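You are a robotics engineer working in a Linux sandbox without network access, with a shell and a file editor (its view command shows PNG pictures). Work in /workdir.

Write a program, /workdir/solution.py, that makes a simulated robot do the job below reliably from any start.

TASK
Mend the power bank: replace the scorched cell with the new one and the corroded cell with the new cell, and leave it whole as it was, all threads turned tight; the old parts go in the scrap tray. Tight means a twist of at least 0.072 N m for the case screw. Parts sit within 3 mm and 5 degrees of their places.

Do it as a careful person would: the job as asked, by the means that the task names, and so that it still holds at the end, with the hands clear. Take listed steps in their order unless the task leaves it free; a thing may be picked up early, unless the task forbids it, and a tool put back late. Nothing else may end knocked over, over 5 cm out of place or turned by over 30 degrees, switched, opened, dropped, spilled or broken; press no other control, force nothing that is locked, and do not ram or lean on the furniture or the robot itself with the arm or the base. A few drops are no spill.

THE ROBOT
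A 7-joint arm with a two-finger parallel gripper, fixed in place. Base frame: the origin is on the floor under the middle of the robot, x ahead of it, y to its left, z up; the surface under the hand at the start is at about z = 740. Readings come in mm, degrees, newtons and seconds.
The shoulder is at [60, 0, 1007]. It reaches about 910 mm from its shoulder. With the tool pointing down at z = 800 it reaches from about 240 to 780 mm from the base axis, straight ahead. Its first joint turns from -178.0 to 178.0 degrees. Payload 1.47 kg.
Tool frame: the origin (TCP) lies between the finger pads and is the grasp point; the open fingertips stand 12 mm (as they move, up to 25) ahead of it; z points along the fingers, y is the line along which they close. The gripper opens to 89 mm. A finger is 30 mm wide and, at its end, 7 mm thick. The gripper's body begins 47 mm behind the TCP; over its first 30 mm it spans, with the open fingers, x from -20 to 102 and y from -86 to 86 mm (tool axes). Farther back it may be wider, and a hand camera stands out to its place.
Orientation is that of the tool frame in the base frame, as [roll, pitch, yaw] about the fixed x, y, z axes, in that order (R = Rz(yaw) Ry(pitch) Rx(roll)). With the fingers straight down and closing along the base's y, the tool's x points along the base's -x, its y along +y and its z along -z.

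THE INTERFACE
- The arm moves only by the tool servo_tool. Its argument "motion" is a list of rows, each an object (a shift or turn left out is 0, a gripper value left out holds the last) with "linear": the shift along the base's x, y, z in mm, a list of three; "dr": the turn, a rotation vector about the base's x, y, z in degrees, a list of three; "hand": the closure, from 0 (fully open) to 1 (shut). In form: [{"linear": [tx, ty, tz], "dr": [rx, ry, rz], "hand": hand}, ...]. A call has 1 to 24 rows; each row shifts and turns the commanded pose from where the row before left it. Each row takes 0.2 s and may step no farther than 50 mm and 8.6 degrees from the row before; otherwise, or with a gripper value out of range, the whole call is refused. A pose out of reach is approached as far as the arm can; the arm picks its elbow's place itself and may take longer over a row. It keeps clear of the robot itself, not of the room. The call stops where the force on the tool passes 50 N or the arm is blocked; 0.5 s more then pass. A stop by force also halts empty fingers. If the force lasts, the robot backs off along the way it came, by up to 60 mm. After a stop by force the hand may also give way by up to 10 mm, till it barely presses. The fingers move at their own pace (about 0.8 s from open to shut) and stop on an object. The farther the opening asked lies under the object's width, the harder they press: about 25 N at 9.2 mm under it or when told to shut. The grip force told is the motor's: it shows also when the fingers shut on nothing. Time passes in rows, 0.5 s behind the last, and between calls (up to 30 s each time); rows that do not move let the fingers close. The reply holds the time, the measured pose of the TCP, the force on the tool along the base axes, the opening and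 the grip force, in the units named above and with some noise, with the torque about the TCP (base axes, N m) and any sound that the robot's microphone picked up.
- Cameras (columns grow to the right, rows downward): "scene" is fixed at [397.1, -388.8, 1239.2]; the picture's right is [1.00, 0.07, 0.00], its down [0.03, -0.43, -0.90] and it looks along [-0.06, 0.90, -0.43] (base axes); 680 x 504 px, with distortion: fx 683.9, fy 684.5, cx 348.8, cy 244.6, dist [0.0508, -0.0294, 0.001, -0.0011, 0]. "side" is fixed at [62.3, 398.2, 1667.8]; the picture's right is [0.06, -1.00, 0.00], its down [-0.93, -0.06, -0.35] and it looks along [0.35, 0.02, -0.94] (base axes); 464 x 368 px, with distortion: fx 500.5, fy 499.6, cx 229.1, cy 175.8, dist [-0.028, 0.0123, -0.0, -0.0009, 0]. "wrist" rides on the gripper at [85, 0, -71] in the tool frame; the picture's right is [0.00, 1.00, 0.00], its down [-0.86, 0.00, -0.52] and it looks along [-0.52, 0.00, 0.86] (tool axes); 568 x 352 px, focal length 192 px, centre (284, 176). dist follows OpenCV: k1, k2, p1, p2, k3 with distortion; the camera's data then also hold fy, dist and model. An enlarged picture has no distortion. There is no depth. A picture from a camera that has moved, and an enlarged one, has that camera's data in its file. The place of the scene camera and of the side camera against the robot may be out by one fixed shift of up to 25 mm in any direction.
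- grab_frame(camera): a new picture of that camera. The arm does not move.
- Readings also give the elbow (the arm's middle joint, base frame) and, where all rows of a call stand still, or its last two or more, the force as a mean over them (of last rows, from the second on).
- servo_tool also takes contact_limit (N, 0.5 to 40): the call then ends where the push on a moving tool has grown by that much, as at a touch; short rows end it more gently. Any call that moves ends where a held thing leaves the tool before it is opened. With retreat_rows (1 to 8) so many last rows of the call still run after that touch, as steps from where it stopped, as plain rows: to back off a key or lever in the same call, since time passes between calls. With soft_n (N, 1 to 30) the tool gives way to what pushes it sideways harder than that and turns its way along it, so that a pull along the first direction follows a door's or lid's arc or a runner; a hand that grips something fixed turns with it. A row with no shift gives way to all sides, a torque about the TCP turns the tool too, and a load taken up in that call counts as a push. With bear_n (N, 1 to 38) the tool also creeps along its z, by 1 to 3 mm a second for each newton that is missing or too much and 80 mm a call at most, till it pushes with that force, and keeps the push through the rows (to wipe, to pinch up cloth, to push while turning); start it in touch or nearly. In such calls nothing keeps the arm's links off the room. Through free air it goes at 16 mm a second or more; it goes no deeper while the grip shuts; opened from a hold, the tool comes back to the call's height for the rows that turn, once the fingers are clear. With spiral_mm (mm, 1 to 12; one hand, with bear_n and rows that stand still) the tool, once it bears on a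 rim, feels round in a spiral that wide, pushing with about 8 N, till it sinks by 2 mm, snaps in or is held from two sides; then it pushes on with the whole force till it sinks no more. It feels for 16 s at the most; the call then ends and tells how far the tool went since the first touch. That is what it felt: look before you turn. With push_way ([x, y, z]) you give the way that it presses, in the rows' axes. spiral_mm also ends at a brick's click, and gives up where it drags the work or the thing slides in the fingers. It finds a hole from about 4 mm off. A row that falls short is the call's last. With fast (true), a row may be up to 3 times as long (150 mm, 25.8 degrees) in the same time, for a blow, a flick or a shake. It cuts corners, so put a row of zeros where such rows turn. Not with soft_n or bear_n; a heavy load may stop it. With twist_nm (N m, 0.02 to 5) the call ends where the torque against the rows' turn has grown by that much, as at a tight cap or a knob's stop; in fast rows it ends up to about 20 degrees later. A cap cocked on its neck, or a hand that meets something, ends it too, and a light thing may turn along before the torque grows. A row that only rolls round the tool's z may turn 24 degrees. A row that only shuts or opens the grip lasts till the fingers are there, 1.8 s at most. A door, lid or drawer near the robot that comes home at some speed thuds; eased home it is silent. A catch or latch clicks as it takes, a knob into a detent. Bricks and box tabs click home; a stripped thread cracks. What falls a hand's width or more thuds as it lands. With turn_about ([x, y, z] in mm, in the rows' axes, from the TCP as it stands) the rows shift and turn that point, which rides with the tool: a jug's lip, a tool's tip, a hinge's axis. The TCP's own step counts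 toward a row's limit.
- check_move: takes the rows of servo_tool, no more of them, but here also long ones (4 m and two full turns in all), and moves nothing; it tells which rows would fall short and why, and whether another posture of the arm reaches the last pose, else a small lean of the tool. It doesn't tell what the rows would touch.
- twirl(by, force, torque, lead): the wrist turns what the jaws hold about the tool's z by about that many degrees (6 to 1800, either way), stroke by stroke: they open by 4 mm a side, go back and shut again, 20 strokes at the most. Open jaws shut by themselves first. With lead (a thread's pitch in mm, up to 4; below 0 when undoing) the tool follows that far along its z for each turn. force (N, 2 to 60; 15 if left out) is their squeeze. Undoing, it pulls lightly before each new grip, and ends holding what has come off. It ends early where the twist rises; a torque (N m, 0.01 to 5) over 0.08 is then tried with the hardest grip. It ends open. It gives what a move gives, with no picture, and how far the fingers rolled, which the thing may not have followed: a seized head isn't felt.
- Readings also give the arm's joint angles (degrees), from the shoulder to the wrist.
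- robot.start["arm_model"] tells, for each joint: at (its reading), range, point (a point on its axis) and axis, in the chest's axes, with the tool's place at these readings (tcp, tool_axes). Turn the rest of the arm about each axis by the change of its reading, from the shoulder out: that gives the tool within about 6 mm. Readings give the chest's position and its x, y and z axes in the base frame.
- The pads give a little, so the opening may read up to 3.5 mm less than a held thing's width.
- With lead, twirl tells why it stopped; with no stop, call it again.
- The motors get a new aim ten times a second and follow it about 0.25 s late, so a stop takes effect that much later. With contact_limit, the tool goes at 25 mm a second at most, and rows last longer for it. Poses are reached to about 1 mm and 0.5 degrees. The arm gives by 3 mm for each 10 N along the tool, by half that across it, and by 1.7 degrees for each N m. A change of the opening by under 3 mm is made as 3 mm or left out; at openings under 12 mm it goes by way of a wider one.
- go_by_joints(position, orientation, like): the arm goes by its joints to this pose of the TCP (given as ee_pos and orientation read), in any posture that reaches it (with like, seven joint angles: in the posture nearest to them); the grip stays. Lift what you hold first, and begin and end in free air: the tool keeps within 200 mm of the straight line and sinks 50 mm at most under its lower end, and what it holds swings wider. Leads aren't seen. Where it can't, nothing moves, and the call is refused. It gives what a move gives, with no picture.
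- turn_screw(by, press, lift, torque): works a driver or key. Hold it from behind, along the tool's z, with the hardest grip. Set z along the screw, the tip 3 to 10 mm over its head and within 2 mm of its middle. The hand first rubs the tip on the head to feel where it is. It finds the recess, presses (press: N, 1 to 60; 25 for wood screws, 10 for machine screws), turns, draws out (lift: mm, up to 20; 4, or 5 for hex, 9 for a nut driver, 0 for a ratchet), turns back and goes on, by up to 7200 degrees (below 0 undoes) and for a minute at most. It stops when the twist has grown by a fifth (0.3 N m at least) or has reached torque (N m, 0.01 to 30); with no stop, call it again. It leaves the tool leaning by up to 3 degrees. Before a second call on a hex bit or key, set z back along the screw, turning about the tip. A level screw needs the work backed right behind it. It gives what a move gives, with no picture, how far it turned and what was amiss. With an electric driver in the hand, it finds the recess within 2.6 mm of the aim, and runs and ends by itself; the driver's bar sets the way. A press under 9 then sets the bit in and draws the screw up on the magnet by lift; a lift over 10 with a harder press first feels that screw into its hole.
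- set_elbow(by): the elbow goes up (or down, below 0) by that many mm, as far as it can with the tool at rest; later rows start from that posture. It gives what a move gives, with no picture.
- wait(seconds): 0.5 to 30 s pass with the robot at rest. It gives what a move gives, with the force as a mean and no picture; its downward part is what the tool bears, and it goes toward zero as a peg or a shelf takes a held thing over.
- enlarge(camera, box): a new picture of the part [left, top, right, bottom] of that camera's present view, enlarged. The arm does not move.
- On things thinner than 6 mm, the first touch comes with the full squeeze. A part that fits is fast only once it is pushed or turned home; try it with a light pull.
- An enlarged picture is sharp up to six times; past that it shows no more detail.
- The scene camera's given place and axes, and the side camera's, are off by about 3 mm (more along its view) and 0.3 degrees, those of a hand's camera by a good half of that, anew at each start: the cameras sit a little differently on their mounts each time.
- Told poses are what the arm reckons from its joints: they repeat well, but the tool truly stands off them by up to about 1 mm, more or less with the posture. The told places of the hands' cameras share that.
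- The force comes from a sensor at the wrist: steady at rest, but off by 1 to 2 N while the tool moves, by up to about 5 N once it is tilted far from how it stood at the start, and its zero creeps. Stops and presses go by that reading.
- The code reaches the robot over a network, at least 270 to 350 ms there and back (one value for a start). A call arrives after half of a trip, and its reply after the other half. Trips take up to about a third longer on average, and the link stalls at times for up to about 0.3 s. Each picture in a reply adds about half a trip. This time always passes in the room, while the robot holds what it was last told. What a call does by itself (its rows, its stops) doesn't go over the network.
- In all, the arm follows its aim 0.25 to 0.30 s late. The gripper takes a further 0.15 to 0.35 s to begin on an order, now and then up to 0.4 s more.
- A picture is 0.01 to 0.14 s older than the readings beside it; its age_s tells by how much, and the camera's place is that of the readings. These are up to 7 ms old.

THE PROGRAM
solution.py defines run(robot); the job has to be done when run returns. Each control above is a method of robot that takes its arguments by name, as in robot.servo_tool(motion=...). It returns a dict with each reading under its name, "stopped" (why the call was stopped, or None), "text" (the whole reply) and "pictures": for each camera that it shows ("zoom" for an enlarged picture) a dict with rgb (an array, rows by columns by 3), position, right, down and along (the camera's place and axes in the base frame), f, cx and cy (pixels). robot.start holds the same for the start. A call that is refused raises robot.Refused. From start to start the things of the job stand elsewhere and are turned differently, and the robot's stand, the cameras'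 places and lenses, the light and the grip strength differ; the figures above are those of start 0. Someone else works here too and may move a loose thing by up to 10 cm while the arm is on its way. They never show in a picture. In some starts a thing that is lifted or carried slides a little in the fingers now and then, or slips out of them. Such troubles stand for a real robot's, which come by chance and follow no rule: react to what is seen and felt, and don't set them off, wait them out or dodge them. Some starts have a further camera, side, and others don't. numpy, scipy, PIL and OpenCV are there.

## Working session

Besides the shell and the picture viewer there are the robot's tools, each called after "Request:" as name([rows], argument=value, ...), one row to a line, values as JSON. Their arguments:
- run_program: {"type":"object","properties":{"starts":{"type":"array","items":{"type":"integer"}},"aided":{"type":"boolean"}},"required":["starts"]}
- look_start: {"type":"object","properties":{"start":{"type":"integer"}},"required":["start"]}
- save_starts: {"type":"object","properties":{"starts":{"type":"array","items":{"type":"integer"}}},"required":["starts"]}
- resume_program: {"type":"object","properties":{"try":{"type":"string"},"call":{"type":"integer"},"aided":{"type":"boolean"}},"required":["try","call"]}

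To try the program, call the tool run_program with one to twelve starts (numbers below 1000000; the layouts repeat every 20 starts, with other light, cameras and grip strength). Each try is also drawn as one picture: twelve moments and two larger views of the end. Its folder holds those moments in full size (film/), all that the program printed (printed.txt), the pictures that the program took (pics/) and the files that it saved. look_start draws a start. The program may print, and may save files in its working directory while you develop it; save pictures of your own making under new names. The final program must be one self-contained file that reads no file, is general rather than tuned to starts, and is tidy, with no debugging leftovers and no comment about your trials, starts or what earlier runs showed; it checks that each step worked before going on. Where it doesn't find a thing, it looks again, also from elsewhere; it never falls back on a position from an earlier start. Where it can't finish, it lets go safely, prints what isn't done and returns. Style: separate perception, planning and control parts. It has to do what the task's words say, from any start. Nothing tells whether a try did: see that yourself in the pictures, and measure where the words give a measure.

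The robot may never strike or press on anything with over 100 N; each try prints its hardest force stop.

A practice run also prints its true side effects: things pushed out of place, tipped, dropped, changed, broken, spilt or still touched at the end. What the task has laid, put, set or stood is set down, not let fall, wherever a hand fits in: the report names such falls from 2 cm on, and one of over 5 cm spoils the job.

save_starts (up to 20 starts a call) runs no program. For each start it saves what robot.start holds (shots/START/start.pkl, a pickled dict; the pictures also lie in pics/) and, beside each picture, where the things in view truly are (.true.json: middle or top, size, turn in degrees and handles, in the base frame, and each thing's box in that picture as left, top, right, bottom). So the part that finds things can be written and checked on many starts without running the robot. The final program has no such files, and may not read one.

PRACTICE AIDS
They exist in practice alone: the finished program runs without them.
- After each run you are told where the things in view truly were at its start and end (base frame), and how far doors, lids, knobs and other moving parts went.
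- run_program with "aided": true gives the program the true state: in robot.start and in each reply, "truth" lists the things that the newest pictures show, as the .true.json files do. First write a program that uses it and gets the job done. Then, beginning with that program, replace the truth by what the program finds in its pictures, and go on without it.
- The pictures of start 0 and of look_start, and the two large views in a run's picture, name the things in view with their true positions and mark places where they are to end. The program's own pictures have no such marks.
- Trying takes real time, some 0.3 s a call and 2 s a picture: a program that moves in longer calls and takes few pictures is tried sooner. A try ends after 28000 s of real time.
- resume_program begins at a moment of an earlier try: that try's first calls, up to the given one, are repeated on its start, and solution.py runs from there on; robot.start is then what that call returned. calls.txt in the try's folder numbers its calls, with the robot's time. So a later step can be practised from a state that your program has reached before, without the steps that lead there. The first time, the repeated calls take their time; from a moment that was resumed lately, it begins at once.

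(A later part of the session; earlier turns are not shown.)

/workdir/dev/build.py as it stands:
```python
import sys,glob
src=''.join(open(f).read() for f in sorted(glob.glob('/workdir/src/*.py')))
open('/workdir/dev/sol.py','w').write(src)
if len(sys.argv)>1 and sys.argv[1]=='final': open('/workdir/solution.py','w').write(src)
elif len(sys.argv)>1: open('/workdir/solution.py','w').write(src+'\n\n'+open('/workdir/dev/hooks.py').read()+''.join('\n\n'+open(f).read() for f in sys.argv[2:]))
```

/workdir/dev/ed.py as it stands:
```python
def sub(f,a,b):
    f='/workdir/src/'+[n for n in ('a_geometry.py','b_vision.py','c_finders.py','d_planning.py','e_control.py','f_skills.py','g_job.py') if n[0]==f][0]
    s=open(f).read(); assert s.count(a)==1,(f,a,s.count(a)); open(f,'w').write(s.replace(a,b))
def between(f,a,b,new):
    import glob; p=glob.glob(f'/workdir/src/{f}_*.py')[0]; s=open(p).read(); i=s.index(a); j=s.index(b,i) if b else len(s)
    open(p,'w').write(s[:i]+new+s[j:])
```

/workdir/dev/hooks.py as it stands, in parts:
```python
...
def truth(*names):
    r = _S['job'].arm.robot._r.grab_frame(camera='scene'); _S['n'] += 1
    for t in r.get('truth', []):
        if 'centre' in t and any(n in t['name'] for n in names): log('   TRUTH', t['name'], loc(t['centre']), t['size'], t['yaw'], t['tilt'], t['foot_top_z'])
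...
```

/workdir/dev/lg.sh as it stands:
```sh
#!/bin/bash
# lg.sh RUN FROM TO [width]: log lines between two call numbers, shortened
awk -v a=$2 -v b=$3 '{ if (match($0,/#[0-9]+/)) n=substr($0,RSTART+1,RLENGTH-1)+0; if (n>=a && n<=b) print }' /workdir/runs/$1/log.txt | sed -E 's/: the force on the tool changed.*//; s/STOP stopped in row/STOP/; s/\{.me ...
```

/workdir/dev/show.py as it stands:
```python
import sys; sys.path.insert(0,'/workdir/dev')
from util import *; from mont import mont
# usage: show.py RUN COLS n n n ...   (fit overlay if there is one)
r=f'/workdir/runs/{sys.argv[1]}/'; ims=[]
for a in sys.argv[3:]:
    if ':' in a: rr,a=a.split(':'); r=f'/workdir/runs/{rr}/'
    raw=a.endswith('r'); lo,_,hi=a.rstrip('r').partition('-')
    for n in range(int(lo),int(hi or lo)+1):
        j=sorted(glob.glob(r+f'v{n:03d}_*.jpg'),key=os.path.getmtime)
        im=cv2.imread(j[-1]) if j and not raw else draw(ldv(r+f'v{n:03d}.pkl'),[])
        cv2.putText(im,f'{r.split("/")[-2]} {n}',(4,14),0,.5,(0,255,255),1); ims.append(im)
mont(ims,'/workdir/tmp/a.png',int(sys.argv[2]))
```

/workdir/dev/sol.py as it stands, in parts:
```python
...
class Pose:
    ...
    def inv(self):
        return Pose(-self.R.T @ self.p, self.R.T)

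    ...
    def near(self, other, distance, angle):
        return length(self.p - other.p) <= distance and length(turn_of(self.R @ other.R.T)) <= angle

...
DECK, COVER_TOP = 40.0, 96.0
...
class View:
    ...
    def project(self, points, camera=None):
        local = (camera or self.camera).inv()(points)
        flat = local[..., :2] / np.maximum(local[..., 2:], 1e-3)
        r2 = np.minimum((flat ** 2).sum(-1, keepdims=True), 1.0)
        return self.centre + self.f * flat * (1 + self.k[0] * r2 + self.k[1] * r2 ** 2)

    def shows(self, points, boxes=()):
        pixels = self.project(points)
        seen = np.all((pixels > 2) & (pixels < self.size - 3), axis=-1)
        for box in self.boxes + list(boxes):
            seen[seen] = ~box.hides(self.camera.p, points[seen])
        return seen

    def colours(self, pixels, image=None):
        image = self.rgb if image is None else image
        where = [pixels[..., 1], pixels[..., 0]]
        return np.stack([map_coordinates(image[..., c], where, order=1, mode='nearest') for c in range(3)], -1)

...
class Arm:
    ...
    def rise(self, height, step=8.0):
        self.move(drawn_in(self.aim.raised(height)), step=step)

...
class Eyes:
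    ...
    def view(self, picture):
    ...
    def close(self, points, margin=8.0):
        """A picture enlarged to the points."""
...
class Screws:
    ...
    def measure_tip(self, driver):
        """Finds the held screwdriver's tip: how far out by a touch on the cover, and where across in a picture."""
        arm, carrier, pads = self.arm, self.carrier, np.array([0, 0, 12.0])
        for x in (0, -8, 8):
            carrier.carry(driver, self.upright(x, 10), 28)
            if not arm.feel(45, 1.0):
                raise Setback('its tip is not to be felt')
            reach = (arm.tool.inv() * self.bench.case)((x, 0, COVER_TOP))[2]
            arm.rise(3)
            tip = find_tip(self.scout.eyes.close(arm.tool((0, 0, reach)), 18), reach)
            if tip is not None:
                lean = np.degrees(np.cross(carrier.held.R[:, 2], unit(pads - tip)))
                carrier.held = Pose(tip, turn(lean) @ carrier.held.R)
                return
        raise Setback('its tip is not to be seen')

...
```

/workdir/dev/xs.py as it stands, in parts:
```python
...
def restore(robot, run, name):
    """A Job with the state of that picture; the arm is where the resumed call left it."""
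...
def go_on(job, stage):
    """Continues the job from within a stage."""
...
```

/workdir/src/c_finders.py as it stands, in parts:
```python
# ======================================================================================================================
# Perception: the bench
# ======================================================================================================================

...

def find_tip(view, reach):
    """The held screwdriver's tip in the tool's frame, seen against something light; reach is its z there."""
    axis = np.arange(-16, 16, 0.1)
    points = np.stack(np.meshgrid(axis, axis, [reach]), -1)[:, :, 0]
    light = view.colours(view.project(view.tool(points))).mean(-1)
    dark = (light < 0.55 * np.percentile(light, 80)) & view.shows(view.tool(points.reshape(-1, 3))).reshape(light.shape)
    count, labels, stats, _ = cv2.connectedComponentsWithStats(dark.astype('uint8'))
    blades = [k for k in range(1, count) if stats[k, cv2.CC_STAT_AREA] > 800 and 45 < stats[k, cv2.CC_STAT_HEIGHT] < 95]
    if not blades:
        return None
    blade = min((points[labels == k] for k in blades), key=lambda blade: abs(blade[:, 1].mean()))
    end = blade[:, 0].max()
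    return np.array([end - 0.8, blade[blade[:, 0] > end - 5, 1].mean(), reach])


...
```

View /workdir/tmp/a.png

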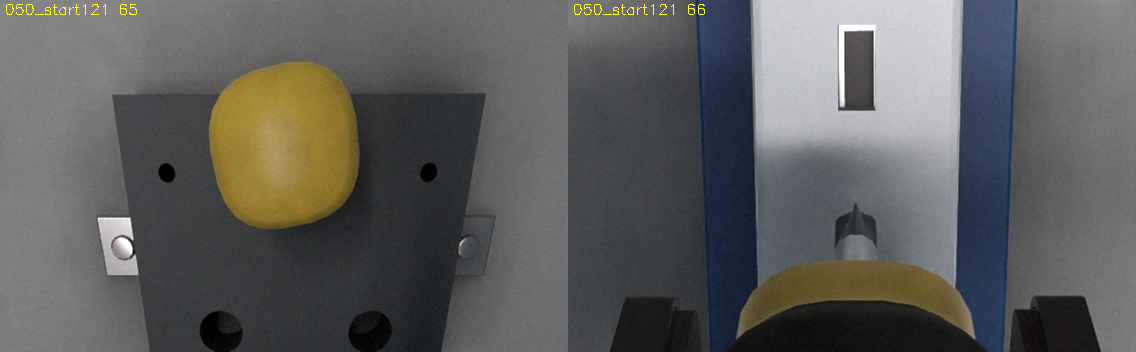

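```bash
cd /workdir && cp -r src src_050 && python3 - <<'EOF'
import sys; sys.path.insert(0,'dev')
from ed import *
between('c', 'def find_tip(view, reach):', '\n\n# ======', '''def find_tip(view, near):
    """The held screwdriver's tip, seen against something light, at the z of near. Both are in the tool's frame."""
    axis = np.arange(-16, 16, 0.1)
    points = np.stack(np.meshgrid(axis, axis, [0.0]), -1)[:, :, 0] + near
    light = view.colours(view.project(view.tool(points))).mean(-1)
    dark = (light < 0.55 * np.percentile(light, 80)) & view.shows(view.tool(points.reshape(-1, 3))).reshape(light.shape)
    count, labels, stats, _ = cv2.connectedComponentsWithStats(dark.astype('uint8'))
    blades = [points[labels == k] for k in range(1, count)
              if stats[k, cv2.CC_STAT_AREA] > 800 and 45 < stats[k, cv2.CC_STAT_HEIGHT] < 95 and k not in labels[:, -1]]
    if not blades:
        return None
    blade = min(blades, key=lambda blade: abs(blade[:, 1].mean() - near[1]))
    end = blade[:, 0].max()
    return np.array([end - 0.8, blade[blade[:, 0] > end - 5, 1].mean(), near[2]])
''')
sub('f', '''            reach = (arm.tool.inv() * self.bench.case)((x, 0, COVER_TOP))[2]
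            arm.rise(3)
            tip = find_tip(self.scout.eyes.close(arm.tool((0, 0, reach)), 18), reach)
''', '''            near = (arm.tool.inv() * self.bench.case)((x, 0, COVER_TOP))
            arm.rise(3)
            tip = find_tip(self.scout.eyes.close(arm.tool(near), 18), near)
''')
EOF
sed -n '/^def find_tip/,/^# =====/p' src/c_finders.py
cat > dev/x11.py <<'EOF'
def _run0(robot):
    job = restore(robot, '050_start121', 63)
    truth('screw')
    go_on(job, 'drive-check')
    truth('screw')
EOF
python3 dev/build.py dev dev/xs.py dev/x11.py
```

```text
def find_tip(view, near):
    """The held screwdriver's tip, seen against something light, at the z of near. Both are in the tool's frame."""
    axis = np.arange(-16, 16, 0.1)
    points = np.stack(np.meshgrid(axis, axis, [0.0]), -1)[:, :, 0] + near
    light = view.colours(view.project(view.tool(points))).mean(-1)
    dark = (light < 0.55 * np.percentile(light, 80)) & view.shows(view.tool(points.reshape(-1, 3))).reshape(light.shape)
    count, labels, stats, _ = cv2.connectedComponentsWithStats(dark.astype('uint8'))
    blades = [points[labels == k] for k in range(1, count)
              if stats[k, cv2.CC_STAT_AREA] > 800 and 45 < stats[k, cv2.CC_STAT_HEIGHT] < 95 and k not in labels[:, -1]]
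    if not blades:
        return None
    blade = min(blades, key=lambda blade: abs(blade[:, 1].mean() - near[1]))
    end = blade[:, 0].max()
    return np.array([end - 0.8, blade[blade[:, 0] > end - 5, 1].mean(), near[2]])


# ======================================================================================================================
```

Request:
resume_program(try="050_start121", call=414, aided=true)

```text
start 121: the program ran to its end; ended at 1107 s after 53 calls; force stops 0; side effects: none; picture: runs/052_start121/film.png
truly, at the start (base frame, mm): lower case middle [555.0, 329.0, 789.0], turned -45.0 degrees; circuit board middle [555.0, 329.0, 824.0], turned -45.0 degrees; top cover middle [555.0, 329.0, 808.0], turned -45.0 degrees; cell middle [691.0, 153.0, 776.0], turned -45.0 degrees; cell middle [733.0, 111.0, 776.0], turned -45.0 degrees; case screw middle [513.0, 371.0, 833.0], turned -45.0 degrees; case screw middle [597.0, 287.0, 833.0], turned -45.0 degrees; scrap tray top [438.0, 504.0, 742.0], turned -78.0 degrees; stubby screwdriver middle [754.0, 178.0, 792.0], turned -3.0 degrees
truly, at the end (base frame, mm): lower case middle [556.0, 329.0, 789.0], turned -45.0 degrees; circuit board middle [556.0, 329.0, 824.0], turned -45.0 degrees; top cover middle [555.0, 329.0, 808.0], turned -45.0 degrees; cell middle [541.0, 344.0, 782.0], turned -45.0 degrees; cell middle [570.0, 314.0, 782.0], turned -45.0 degrees; case screw middle [514.0, 371.0, 833.0], turned 171.0 degrees; case screw middle [598.0, 287.0, 833.0], turned 162.0 degrees; scorched cell middle [435.0, 524.0, 774.0], turned -45.0 degrees; corroded cell middle [444.0, 480.0, 774.0], turned -45.0 degrees; scrap tray top [438.0, 504.0, 742.0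], turned -78.0 degrees; stubby screwdriver middle [756.0, 178.0, 792.0], turned -4.0 degrees; scrap tray middle [438.0, 504.0, 755.0], turned -78.0 degrees; leaflet middle [797.0, 518.0, 873.0], turned -52.0 degrees
```

```bash
cd /workdir && bash dev/lg.sh 052_start121 0 200 200 | grep -v "pic v\|text:"
```

```text
 TRUTH case screw [-59.06 1.75 93.3] [9.0, 9.0, 14.0] -163.0 0 [826.0, 840.0]
 TRUTH case screw [59.74 1.17 93.3] [9.0, 9.0, 14.0] -165.0 0 [826.0, 840.0]
 TRUTH stubby screwdriver [247.28 33.5 52.3] [95.0, 36.0, 33.0] -3.0 88 [743.0, 841.0]
#2 952s go<look_at_cover<with_driver [0.31 -49.24 160.1] y90.7 t[-0.1 0.3] F [0.1 0.3 -0.1] Tz -0.01 g 0.0 22.8 
 fit find_resting<sight<look_at_cover ['v001'] x [-0.52 0.25 -0. 0. -0. -0.5] share 1.00
 > find_resting [-0.62 0.16 40.01] y-0.1 t[-0. -0.]
#4 955s go<look_at_driver<with_driver [249.8 -58.58 150.7] y90.0 t[0.2 0.1] F [-0.1 0.2 -0.1] Tz -0.01 g 53.3 0.0 
 > find_cap [245.1 33.07 90.99] y100.9 t[0. 0.]
#6 958s go<look_at_driver<with_driver [244.53 -51.69 150.5] y90.0 t[0.2 0.2] F [0. 0.4 -0.4] Tz 0.0 g 53.3 0.0 
 > find_cap [245.2 32.71 90.99] y100.9 t[0. 0.]
 > choose_hold [('hold', array([-1.7, 0. , 81.9]), 8), '[250.41 25.13 4.06] y100.8 t[-3.4 5.]', '[-0.62 0.16 106.] y179.9 t[0. 0.]']
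#8 960s go<take<pick [244.78 28.78 142.] y100.9 t[-1.9 -3.] F [-0.1 0.1 -0.1] Tz -0.01 g 53.3 0.1 
#9 962s take<pick<with_driver [244.78 28.78 142.1] y101.4 t[-1.8 -3.] F [-0.1 0.2 -0.2] Tz -0.01 g 53.3 0.0 
#10 966s reach<take<pick [245.35 30.47 88.9] y101.4 t[-1.7 -3.] F [-0.1 0.4 -0.1] Tz 0.0 g 53.3 0.1 
#11 967s reach<take<pick [246.2 31.17 85.3] y101.4 t[-1.7 -3.] F [0.1 0.4 -0.1] Tz 0.0 g 53.3 0.2 
#12 969s open<shut<grasp [246.41 30.54 85.7] y101.1 t[-2. -2.7] F [0.1 0.1 0.1] Tz -0.01 g 33.5 27.6 
#13 971s rise<take<pick [246.13 30.54 92.6] y101.1 t[-2. -2.8] F [-0.1 0.1 -0.9] Tz -0.01 g 33.5 27.8 
#14 977s carry<measure_tip<with_driver [33.98 -61.49 140.2] y169.6 t[7.1 -1.7] F [0.4 0.6 -1.1] Tz 0.01 g 33.5 28.3 
#15 980s carry<measure_tip<with_driver [1.18 0.18 206.1] y-180.0 t[8. 0.1] F [-0.1 0.2 -1.] Tz 0.0 g 33.5 28.1 
#16 986s feel<measure_tip<with_driver [1.18 0.18 181.8] y-180.0 t[8. 0.1] F [-0.1 0.1 -1.] Tz -0.01 g 33.5 27.9 
#17 989s feel<measure_tip<with_driver [1.25 0.68 173.9] y-180.0 t[8. 0.1] F [0.1 0.4 0.4] Tz 0.0 g 33.5 27.5 STOP 12
#18 990s rise<measure_tip<with_driver [0.97 0.11 176.8] y-180.0 t[8. 0.1] F [-0.1 0.5 -1.] Tz 0.0 g 33.5 27.6 
 > find_tip [-1.58 0.02 77.4]
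#20 994s carry<drive<with_driver [-59.56 -0.16 193.9] y-180.0 t[1.3 0.1] F [0. 0.4 -0.8] Tz -0.01 g 33.5 27.7 
#21 996s drive<with_driver<go_on [-59.99 -0.16 184.6] y-180.0 t[1.3 0.] F [0.1 0.1 -0.9] Tz 0.0 g 33.5 27.8 
#22 997s settle<drive<with_driver [-59.91 -0.09 184.5] y-180.0 t[1.3 0.] F [0.1 0.3 -0.9] Tz 0.0 g 33.5 27.9 
#23 1019s drive<with_driver<go_on [-57.29 1.1 175.2] y121.9 t[2.5 -1.2] F [-0.1 0.1 0.2] Tz 0.0 g 33.5 27.8 STOP the twist has grown {'turned': 4.0}
#24 1021s rise<drive<with_driver [-57.15 0.96 189.8] y122.0 t[2.5 -1.2] F [-0.1 0.4 -0.9] Tz 0.0 g 33.5 27.7 
#25 1025s carry<drive<with_driver [60.01 0.04 194.7] y179.9 t[1.5 -0.2] F [-0.1 0.4 -0.9] Tz -0.01 g 33.5 28.0 
#26 1027s drive<with_driver<go_on [59.37 -0.31 184.1] y179.8 t[1.5 -0.1] F [-0.1 0.2 -0.8] Tz 0.0 g 33.5 27.7 
#27 1028s settle<drive<with_driver [59.16 -0.38 184.5] y179.8 t[1.5 -0.2] F [0. 0.3 -0.9] Tz 0.0 g 33.5 27.8 
#28 1030s settle<drive<with_driver [59.02 -0.1 184.4] y179.8 t[1.5 -0.1] F [0. 0.3 -1.] Tz 0.0 g 33.5 27.8 
#29 1052s drive<with_driver<go_on [61.14 0.04 175.3] y116.4 t[1.7 -1.7] F [-0.1 0.1 0.8] Tz 0.0 g 33.5 27.9 STOP the twist has grown {'turned': 19.0}
#30 1054s rise<drive<with_driver [60.51 0.11 190.3] y116.4 t[1.7 -1.7] F [0. 0.3 -1.] Tz 0.0 g 33.5 27.8 
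#31 1058s carry<measure_tip<with_driver [-0.3 -0.02 200.9] y179.9 t[1.4 -0.1] F [0.1 0.2 -0.9] Tz 0.0 g 33.5 27.3 
#32 1064s feel<measure_tip<with_driver [-0.23 0.9 176.9] y-179.6 t[1.4 -0.1] F [0.1 0.5 -0.7] Tz 0.0 g 33.5 28.3 
#33 1066s feel<measure_tip<with_driver [-0.02 0.83 174.4] y-179.6 t[1.4 -0.1] F [-0.3 0.3 0.4] Tz -0.01 g 33.5 28.2 STOP 6
#34 1067s rise<measure_tip<with_driver [-0.44 0.26 177.5] y-179.6 t[1.4 -0.1] F [0. 0.3 -0.6] Tz -0.01 g 33.5 28.0 
 > find_tip [-2. 0.02 78.39]
#36 1074s carry<lower<put_back [145.98 -47.82 120.] y162.2 t[1.4 -0.5] F [-0.1 0.2 -0.8] Tz -0.01 g 33.5 27.9 
#37 1078s carry<lower<put_back [249.43 25.78 120.7] y100.4 t[0.3 -1.5] F [-0.1 0.1 -0.4] Tz -0.01 g 33.5 27.5 
#38 1079s reach<lower<put_back [249.43 25.78 120.3] y100.4 t[0.3 -1.5] F [-0.1 0.4 -0.9] Tz -0.01 g 33.5 28.5 
#39 1085s feel<lower<put_back [249.86 26.21 91.7] y100.4 t[0.3 -1.5] F [-0.1 0.4 -0.6] Tz 0.0 g 33.5 27.7 
#40 1088s feel<lower<put_back [249.86 26.49 82.5] y100.4 t[0.3 -1.5] F [0.1 0.3 0.5] Tz -0.01 g 33.5 28.2 STOP 11
#41 1090s open<release<put_back [249.79 26.42 82.4] y100.4 t[0.3 -1.5] F [0. 0.4 0.] Tz -0.01 g 52.9 0.1 
#42 1092s release<put_back<with_driver [243.51 15.56 139.4] y100.4 t[0.3 -1.5] F [-0.3 0.3 0.] Tz -0.01 g 52.9 0.2 
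#43 1094s go<look_at_driver<put_back [243.16 15.49 145.1] y100.4 t[0.3 -1.5] F [-0.1 0.2 -0.1] Tz -0.01 g 52.9 0.0 
#44 1096s go<look_at_driver<put_back [249.66 -59.14 150.5] y90.3 t[0.2 -0.3] F [-0.2 0.4 0.2] Tz -0.01 g 52.9 0.0 
 > find_cap [247.82 34.67 90.99] y100.9 t[0. 0.]
#46 1098s go<look_at_driver<put_back [247.58 -50.51 150.5] y90.3 t[0.2 -0.3] F [-0.1 0.2 0.] Tz 0.0 g 52.9 0.1 
 > find_cap [247.98 34.56 90.99] y100.9 t[0. 0.]
#48 1102s go<look_at_cover<check [-0.9 -49.73 159.9] y89.9 t[0. -0.] F [0.1 0.4 -0.1] Tz -0.01 g 52.9 0.0 
 fit find_resting<sight<look_at_cover ['v008'] x [-0.05 -0.05 -0. 0. -0. -0.07] share 0.99
 > find_resting [-0.62 0.09 40.01] y-0.1 t[-0. -0.]
#50 1104s open<withdraw<go_on [-0.83 -49.8 159.9] y89.9 t[0. -0.] F [0.1 0.3 0.] Tz 0.0 g 64.8 0.1 
#51 1106s rise<withdraw<go_on [-0.62 -50.3 230.7] y89.9 t[0. -0.] F [0.1 0.4 -0.1] Tz 0.0 g 64.8 0.1 
 TRUTH case screw [-59.06 1.75 93.3] [9.0, 9.0, 14.0] 171.0 0 [826.0, 840.0]
 TRUTH case screw [59.74 1.17 93.3] [9.0, 9.0, 14.0] 162.0 0 [826.0, 840.0]
 TRUTH stubby screwdriver [248.7 34.91 52.3] [95.0, 36.0, 33.0] -4.0 90 [744.0, 839.0]
END 1106.4
 part cover [554.4 328.7 807.7] [-0.62 0.09 40.01] y-0.1 t[-0. -0.]
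 part board [553.9 328.7 823.2] [-0.99 -0.22 76.01] y0.1 t[-0. 0.]
 part cell [524.7 358.2 782.2] [-42.47 0.14 10.] y-0.0 t[0. 0.]
 part scorched cell [434.8 523.6 774.2] [-222.74 54.47 2.] y-0.0 t[0. 0.]
 part cell [554.8 328.3 782.2] [-0.07 0.13 10.] y-0.0 t[0. 0.]
 part corroded cell [443.7 479.7 774.2] [-185.5 29.57 2.] y0.0 t[0. 0.]
 part cell [584.9 298.5 782.2] [42.33 0.12 10.] y-0.0 t[0. 0.]
 part new cell [540. 344. 782.2] [-21.59 0.85 10.01] y0.3 t[-0. -0.]
 part new cell [569.7 313.5 782.2] [20.98 0.02 10.01] y0.1 t[-0. -0.]
 part screwdriver [752.8 174.5 791.5] [249.92 24.81 4.07] y100.9 t[-1.3 6.4]
```

```bash
cd /workdir && cat > dev/x11.py <<'EOF'
_holds0 = holds
def holds(part): return _holds0(part)[5:]
def _run0(robot):
    job = restore(robot, '050_start121', 63)
    truth('screw')
    go_on(job, 'drive-check')
    truth('screw')
EOF
python3 dev/build.py dev dev/xs.py dev/x11.py
```

```text
(no output)
```

Request:
resume_program(try="050_start121", call=414, aided=true)

```text
start 121: the program ran to its end; ended at 1103 s after 52 calls; force stops 0; side effects: none; picture: runs/053_start121/film.png
truly, at the start (base frame, mm): lower case middle [555.0, 329.0, 789.0], turned -45.0 degrees; circuit board middle [555.0, 329.0, 824.0], turned -45.0 degrees; top cover middle [555.0, 329.0, 808.0], turned -45.0 degrees; cell middle [691.0, 153.0, 776.0], turned -45.0 degrees; cell middle [733.0, 111.0, 776.0], turned -45.0 degrees; case screw middle [513.0, 371.0, 833.0], turned -45.0 degrees; case screw middle [597.0, 287.0, 833.0], turned -45.0 degrees; scrap tray top [438.0, 504.0, 742.0], turned -78.0 degrees; stubby screwdriver middle [754.0, 178.0, 792.0], turned -3.0 degrees
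truly, at the end (base frame, mm): lower case middle [555.0, 329.0, 789.0], turned -45.0 degrees; circuit board middle [555.0, 329.0, 824.0], turned -45.0 degrees; top cover middle [554.0, 329.0, 808.0], turned -45.0 degrees; case screw middle [513.0, 371.0, 833.0], turned 163.0 degrees; case screw middle [597.0, 287.0, 833.0], turned 158.0 degrees; scorched cell middle [435.0, 524.0, 774.0], turned -45.0 degrees; corroded cell middle [444.0, 480.0, 774.0], turned -45.0 degrees; scrap tray top [438.0, 504.0, 742.0], turned -78.0 degrees; stubby screwdriver middle [756.0, 178.0, 792.0], turned 7.0 degrees; scrap tray middle [438.0, 504.0, 755.0], turned -78.0 degrees; leaflet middle [797.0, 518.0, 873.0], turned -52.0 degrees
```

```bash
cd /workdir && bash dev/lg.sh 053_start121 6 200 170 | grep -v "pic v\|text:\| part "
```

```text
#6 957s go<look_at_driver<with_driver [244.95 -52.12 150.2] y89.9 t[0.1 0.1] F [0.1 0.1 -0.2] Tz 0.0 g 53.3 0.0 
 > find_cap [245.18 32.99 90.99] y100.9 t[0. 0.]
 > choose_hold [('hold', array([-2.9, 0. , 81.6]), 14), '[250.41 25.08 4.07] y100.8 t[-3.4 5.2]', '[-0.45 0.04 106.] y180.0 t[0. 0.]']
#8 960s go<take<pick [245.96 24.17 143.7] y101.4 t[-0.5 -8.7] F [-0.1 0.2 0.] Tz -0.01 g 53.3 0.1 
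#9 961s take<pick<with_driver [246.03 24.1 143.8] y101.4 t[-0.5 -8.7] F [-0.1 0.2 0.] Tz -0.01 g 53.3 0.0 
#10 965s reach<take<pick [245.98 29.12 87.9] y101.4 t[-0.4 -8.5] F [0.2 0.1 0.] Tz 0.0 g 53.3 0.1 
#11 966s reach<take<pick [245.77 29.48 86.2] y101.5 t[-1.1 -8.5] F [-0.4 0.1 0.] Tz -0.01 g 53.3 0.2 
#12 968s open<shut<grasp [245.49 29.9 86.2] y101.5 t[-1. -8.8] F [-0.6 0.5 0.] Tz -0.01 g 33.5 28.0 
#13 970s rise<take<pick [245.85 29.97 92.4] y101.5 t[-0.8 -8.7] F [-1.3 0.4 -0.6] Tz -0.02 g 33.5 27.9 
#14 976s carry<measure_tip<with_driver [34.55 -60.65 140.8] y169.6 t[12.9 -2.4] F [0.2 0.2 -0.9] Tz 0.0 g 33.5 27.6 
#15 980s carry<measure_tip<with_driver [2.24 -0.18 206.5] y-180.0 t[13.9 -0.2] F [0.3 0.3 -1.] Tz 0.01 g 33.5 28.0 
#16 986s feel<measure_tip<with_driver [2.1 0.53 183.1] y-180.0 t[13.9 -0.2] F [-0.1 0.1 -1.] Tz 0.0 g 33.5 28.2 
#17 988s feel<measure_tip<with_driver [2.17 0.74 178.1] y-180.0 t[13.9 -0.2] F [0. 0.1 -0.2] Tz 0.0 g 33.5 27.1 STOP 7
#18 989s rise<measure_tip<with_driver [2.17 0.46 180.8] y-180.0 t[13.9 -0.2] F [0.1 0.3 -1.] Tz 0.01 g 33.5 27.8 
 > find_tip [-16.77 1.14 80.32]
#20 992s carry<drive<with_driver [-56.73 -0.17 198.9] y-180.0 t[13.9 1.2] F [0.1 0.1 -0.8] Tz 0.0 g 33.5 28.3 
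#21 994s drive<with_driver<go_on [-56.59 -0.17 188.6] y179.5 t[13.9 1.] F [0.1 0.1 -0.8] Tz 0.0 g 33.5 27.3 
#22 996s settle<drive<with_driver [-56.73 -0.17 189.] y179.5 t[13.9 1.] F [0.1 0.4 -1.] Tz 0.01 g 33.5 27.8 
#23 997s settle<drive<with_driver [-56.73 0.11 189.1] y179.7 t[13.7 0.9] F [0.1 0.2 -1.] Tz 0.0 g 33.5 27.6 
#24 1018s drive<with_driver<go_on [-42.22 2.66 177.2] y114.6 t[19. -9.3] F [0.4 0.2 0.4] Tz -0.01 g 33.5 27.9 STOP the twist has grown {'turned': 27.0}
#25 1020s rise<drive<with_driver [-42.79 3.22 192.1] y114.6 t[18.9 -9.3] F [0. 0.3 -1.2] Tz 0.0 g 33.5 28.2 
#26 1025s carry<drive<with_driver [62.35 0.38 198.6] y179.7 t[14. 1.] F [-0.4 0.5 -1.] Tz 0.02 g 33.5 27.9 
#27 1026s drive<with_driver<go_on [61.78 0.24 189.] y179.9 t[14. 1.1] F [0.1 0.1 -0.9] Tz 0.0 g 33.5 28.0 
#28 1048s drive<with_driver<go_on [77.48 0.88 177.1] y109.1 t[18.2 -10.9] F [0.3 -0.3 0.6] Tz 0.0 g 33.5 27.8 STOP the twist has grown {'turned': 19.0}
#29 1050s rise<drive<with_driver [77.62 1.02 191.7] y109.1 t[18.2 -10.9] F [0. 0.1 -0.8] Tz 0.0 g 33.5 28.2 
#30 1055s carry<measure_tip<with_driver [1.96 0.11 205.6] y179.4 t[13.9 0.7] F [0.1 0.3 -0.7] Tz 0.01 g 33.5 27.5 
#31 1061s feel<measure_tip<with_driver [2.24 -0.18 182.3] y179.4 t[13.9 0.7] F [-0.2 0.4 -0.9] Tz 0.01 g 33.5 27.6 
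#32 1063s feel<measure_tip<with_driver [2.31 0.04 178.1] y179.4 t[13.9 0.7] F [-0.1 0.1 0.4] Tz 0.0 g 33.5 28.3 STOP 7
#33 1064s rise<measure_tip<with_driver [2.52 -0.04 180.9] y179.4 t[13.9 0.7] F [-0.1 0.2 -0.8] Tz 0.0 g 33.5 28.2 
 > find_tip [-16.94 0.99 80.35]
#35 1071s carry<lower<put_back [175.87 -7.94 123.5] y144.0 t[11.7 -7.2] F [-0.1 0.6 -0.7] Tz 0.0 g 33.5 27.5 
#36 1074s carry<lower<put_back [249.78 24.16 124.5] y100.9 t[3.5 -13.3] F [0.1 0.4 -1.1] Tz 0.0 g 33.5 27.8 
#37 1075s reach<lower<put_back [249.85 23.94 124.5] y100.9 t[3.5 -13.3] F [0.1 0.5 -1.] Tz 0.0 g 33.5 27.5 
#38 1081s feel<lower<put_back [249.7 23.8 95.2] y100.9 t[3.6 -13.3] F [0. 0.7 -0.9] Tz -0.01 g 33.5 28.5 
#39 1084s feel<lower<put_back [249.92 24.15 86.] y100.9 t[3.5 -13.3] F [0. 0.6 0.4] Tz -0.01 g 33.5 27.9 STOP 11
#40 1086s open<release<put_back [249.92 24.15 86.] y100.9 t[3.5 -13.3] F [-0.1 0.3 -0.1] Tz -0.01 g 52.9 0.0 
#41 1088s release<put_back<with_driver [250.13 23.09 142.8] y100.9 t[3.5 -13.3] F [-0.1 0.3 -0.3] Tz -0.02 g 52.9 0.1 
#42 1090s go<look_at_driver<put_back [249.99 23.23 148.1] y100.9 t[3.5 -13.3] F [-0.1 0.2 -0.2] Tz -0.01 g 52.9 0.0 
#43 1092s go<look_at_driver<put_back [249.45 -58.65 150.2] y89.8 t[-0. -0.2] F [0. 0.1 0.] Tz -0.01 g 52.9 0.0 
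 > find_cap [247.25 34.6 90.99] y102.9 t[0. 0.]
#45 1094s go<look_at_driver<put_back [247.08 -50.86 150.5] y89.8 t[-0. -0.3] F [0.1 0.4 0.1] Tz -0.01 g 52.9 0.1 
 > find_cap [247.39 34.59 90.99] y101.9 t[0. 0.]
#47 1098s go<look_at_cover<check [-0.69 -50.37 159.9] y89.8 t[-0. -0.3] F [-0.1 0.4 0.1] Tz -0.01 g 52.9 0.0 
 fit find_resting<sight<look_at_cover ['v008'] x [-0.64 0.39 -0. 0. -0. -0.27] share 0.99
 > find_resting [-1.18 -0.13 40.01] y-0.3 t[-0. -0.]
#49 1100s open<withdraw<go_on [-0.69 -50.37 159.9] y89.8 t[-0. -0.3] F [-0.1 0.3 0.] Tz 0.0 g 64.8 0.1 
#50 1102s rise<withdraw<go_on [-0.76 -50.44 231.] y89.8 t[-0. -0.1] F [-0.1 0.2 0.1] Tz -0.01 g 64.8 0.1 
 TRUTH case screw [-59.77 1.04 93.3] [9.0, 9.0, 14.0] 163.0 0 [826.0, 840.0]
 TRUTH case screw [59.02 0.47 93.3] [9.0, 9.0, 14.0] 158.0 0 [826.0, 840.0]
 TRUTH stubby screwdriver [248.7 34.91 52.3] [95.0, 36.0, 33.0] 7.0 90 [744.0, 839.0]
END 1102.4
```

```bash
cd /workdir && bash dev/lg.sh 050_start123 228 312 210 | grep -v "circle<\|pic v" | cut -c1-210; python3 dev/show.py 050_start123 2 40r 41r 42r 43r 44r 45r 46r 47r
```

```text
#228 521s take<pick<mount [219.55 -28.45 108.5] y-180.0 t[0.1 -0.2] F [-0.4 0. 0.2] Tz 0.0 g 27.5 0.2 
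#229 524s reach<take<pick [219.69 -28.45 74.8] y-180.0 t[0.1 -0.2] F [-0.4 0.1 0.2] Tz 0.0 g 27.5 0.0 
#230 525s reach<take<pick [220.05 -28.24 71.5] y-180.0 t[0.1 -0.2] F [-0.4 0.1 0.2] Tz 0.0 g 27.5 0.0 
#231 527s open<shut<grasp [220.12 -28.17 71.6] y-180.0 t[0.1 -0.2] F [-0.4 0.3 0.3] Tz 0.01 g 16.0 27.9 
#232 529s rise<take<pick [219.77 -28.52 79.] y-180.0 t[0.1 -0.2] F [-0.6 0. -0.3] Tz 0.0 g 16.0 28.1 
#233 533s mount<replace [38.82 -50.87 109.6] y-180.0 t[0. -0.2] F [-0.6 -0.1 0.2] Tz 0.0 g 0.0 22.5 STOP 17: the held thing left the tool; the commanded pose is now the measured one 
!!! The new cell: it slipped out of the fingers.
#234 535s open<let_go<mount [38.75 -50.8 109.8] y-180.0 t[0.1 -0.2] F [-0.4 -0.1 0.] Tz 0.0 g 27.9 0.0 
#235 537s rise<let_go<mount [38.82 -50.87 146.1] y-180.0 t[0. -0.2] F [-0.5 -0.1 0.] Tz 0.0 g 27.9 0.1 
 > spots [(0.74, [33.0, -47.0, 8.0])]
 > spots [(0.79, [35.0, -44.0, 16.0])]
 > fallen None [0.6, 0.65, 0.4, 0.33]
 fit find_resting<hunt<mount ['v048', 'v049', 'v050', 'v051'] x [0.58 0.36 0. -0. 0. -0.] share 0.14
 > find_resting None
 > spots [(0.0, [282.0, -24.0, 32.0])]
 > fallen None [0.26, 0.29, 0.36, 0.52]
#265 616s straighten<go<circle [-44.79 -60.38 363.4] y-179.9 t[0.1 -0.1] F [-0.4 -0.1 0.] Tz 0.01 g 88.8 0.1 
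#266 619s straighten<go<circle [-56.15 -97.89 363.1] y73.6 t[0.2 0.] F [-0.4 -0.1 0.4] Tz 0.01 g 88.8 0.1 
 > spots [(0.84, [35.0, -45.0, 16.0])]
 > spots [(0.79, [34.0, -44.0, 17.0])]
 > fallen None [0.44, 0.47, 0.37, 0.32]
#286 672s straighten<go<circle [-229.87 -44.96 362.9] y-90.1 t[0.2 -0.] F [-0.3 -0.3 -0.2] Tz 0.01 g 88.8 0.2 
#287 676s straighten<go<circle [-223.84 -85.07 363.1] y97.9 t[-0.1 -0.2] F [-0.4 -0.6 -0.1] Tz 0.01 g 88.8 0.0 
 > spots [(-0.03, [-3.0, -1.0, 52.0]), (-0.06, [-63.0, -75.0, 91.0]), (-0.2, [-24.0, 7.0, 76.0])]
 > spots [(0.59, [36.0, -45.0, 16.0])]
 > spots [(0.77, [33.0, -44.0, 17.0])]
 > fallen None [0.46, 0.51, 0.37, 0.39]
!!! Stopped: the new cell is not to be found. Not done: replacing the scorched cell, replacing the corroded cell, closing the case, tightening the screws, the last check.
#310 737s open<withdraw [35.37 0.12 161.1] y90.1 t[-0.1 0.1] F [-0.4 -0.4 -0.1] Tz 0.0 g 88.8 0.0 
#311 739s rise<withdraw [35.37 -0.02 231.1] y90.1 t[-0.2 0.1] F [-0.5 -0.4 0.2] Tz 0.01 g 88.8 0.2 
END 739.2
 part cover [258.3 342.7 768.] [-269.73 -98.49 0.78] y0.1 t[0. 0.]
 part board [482.2 146.8 748.2] [27.16 -79.56 1.54] y1.2 t[0. -0.4]
 part cell [489.1 252.4 781.7] [-42.35 0.2 10.] y-0.0 t[0. 0.]
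 part scorched cell [351. 459.3 749.2] [-292.91 17.75 10.] y-102.6 t[-12. -78.]
 part cell [519.2 222.5 781.7] [0.05 0.18 10.] y-0.0 t[0. 0.]
 part cell [534.2 207.6 781.7] [21.25 0.17 10.] y-0.0 t[0. 0.]
 part cell [549.3 192.6 781.7] [42.45 0.16 10.] y-0.0 t[0. 0.]
 part new cell [510.6 159.3 813.7] [38.56 -50.64 41.99] y0.0 t[0. -0.2]
 part new cell [696.8 4.7 775.7] [279.56 -29.1 3.99] y-0.1 t[0. 0.]
 part screwdriver [715.1 65.6 791.2] [249.65 26.95 3.99] y89.9 t[0. 0.]
```

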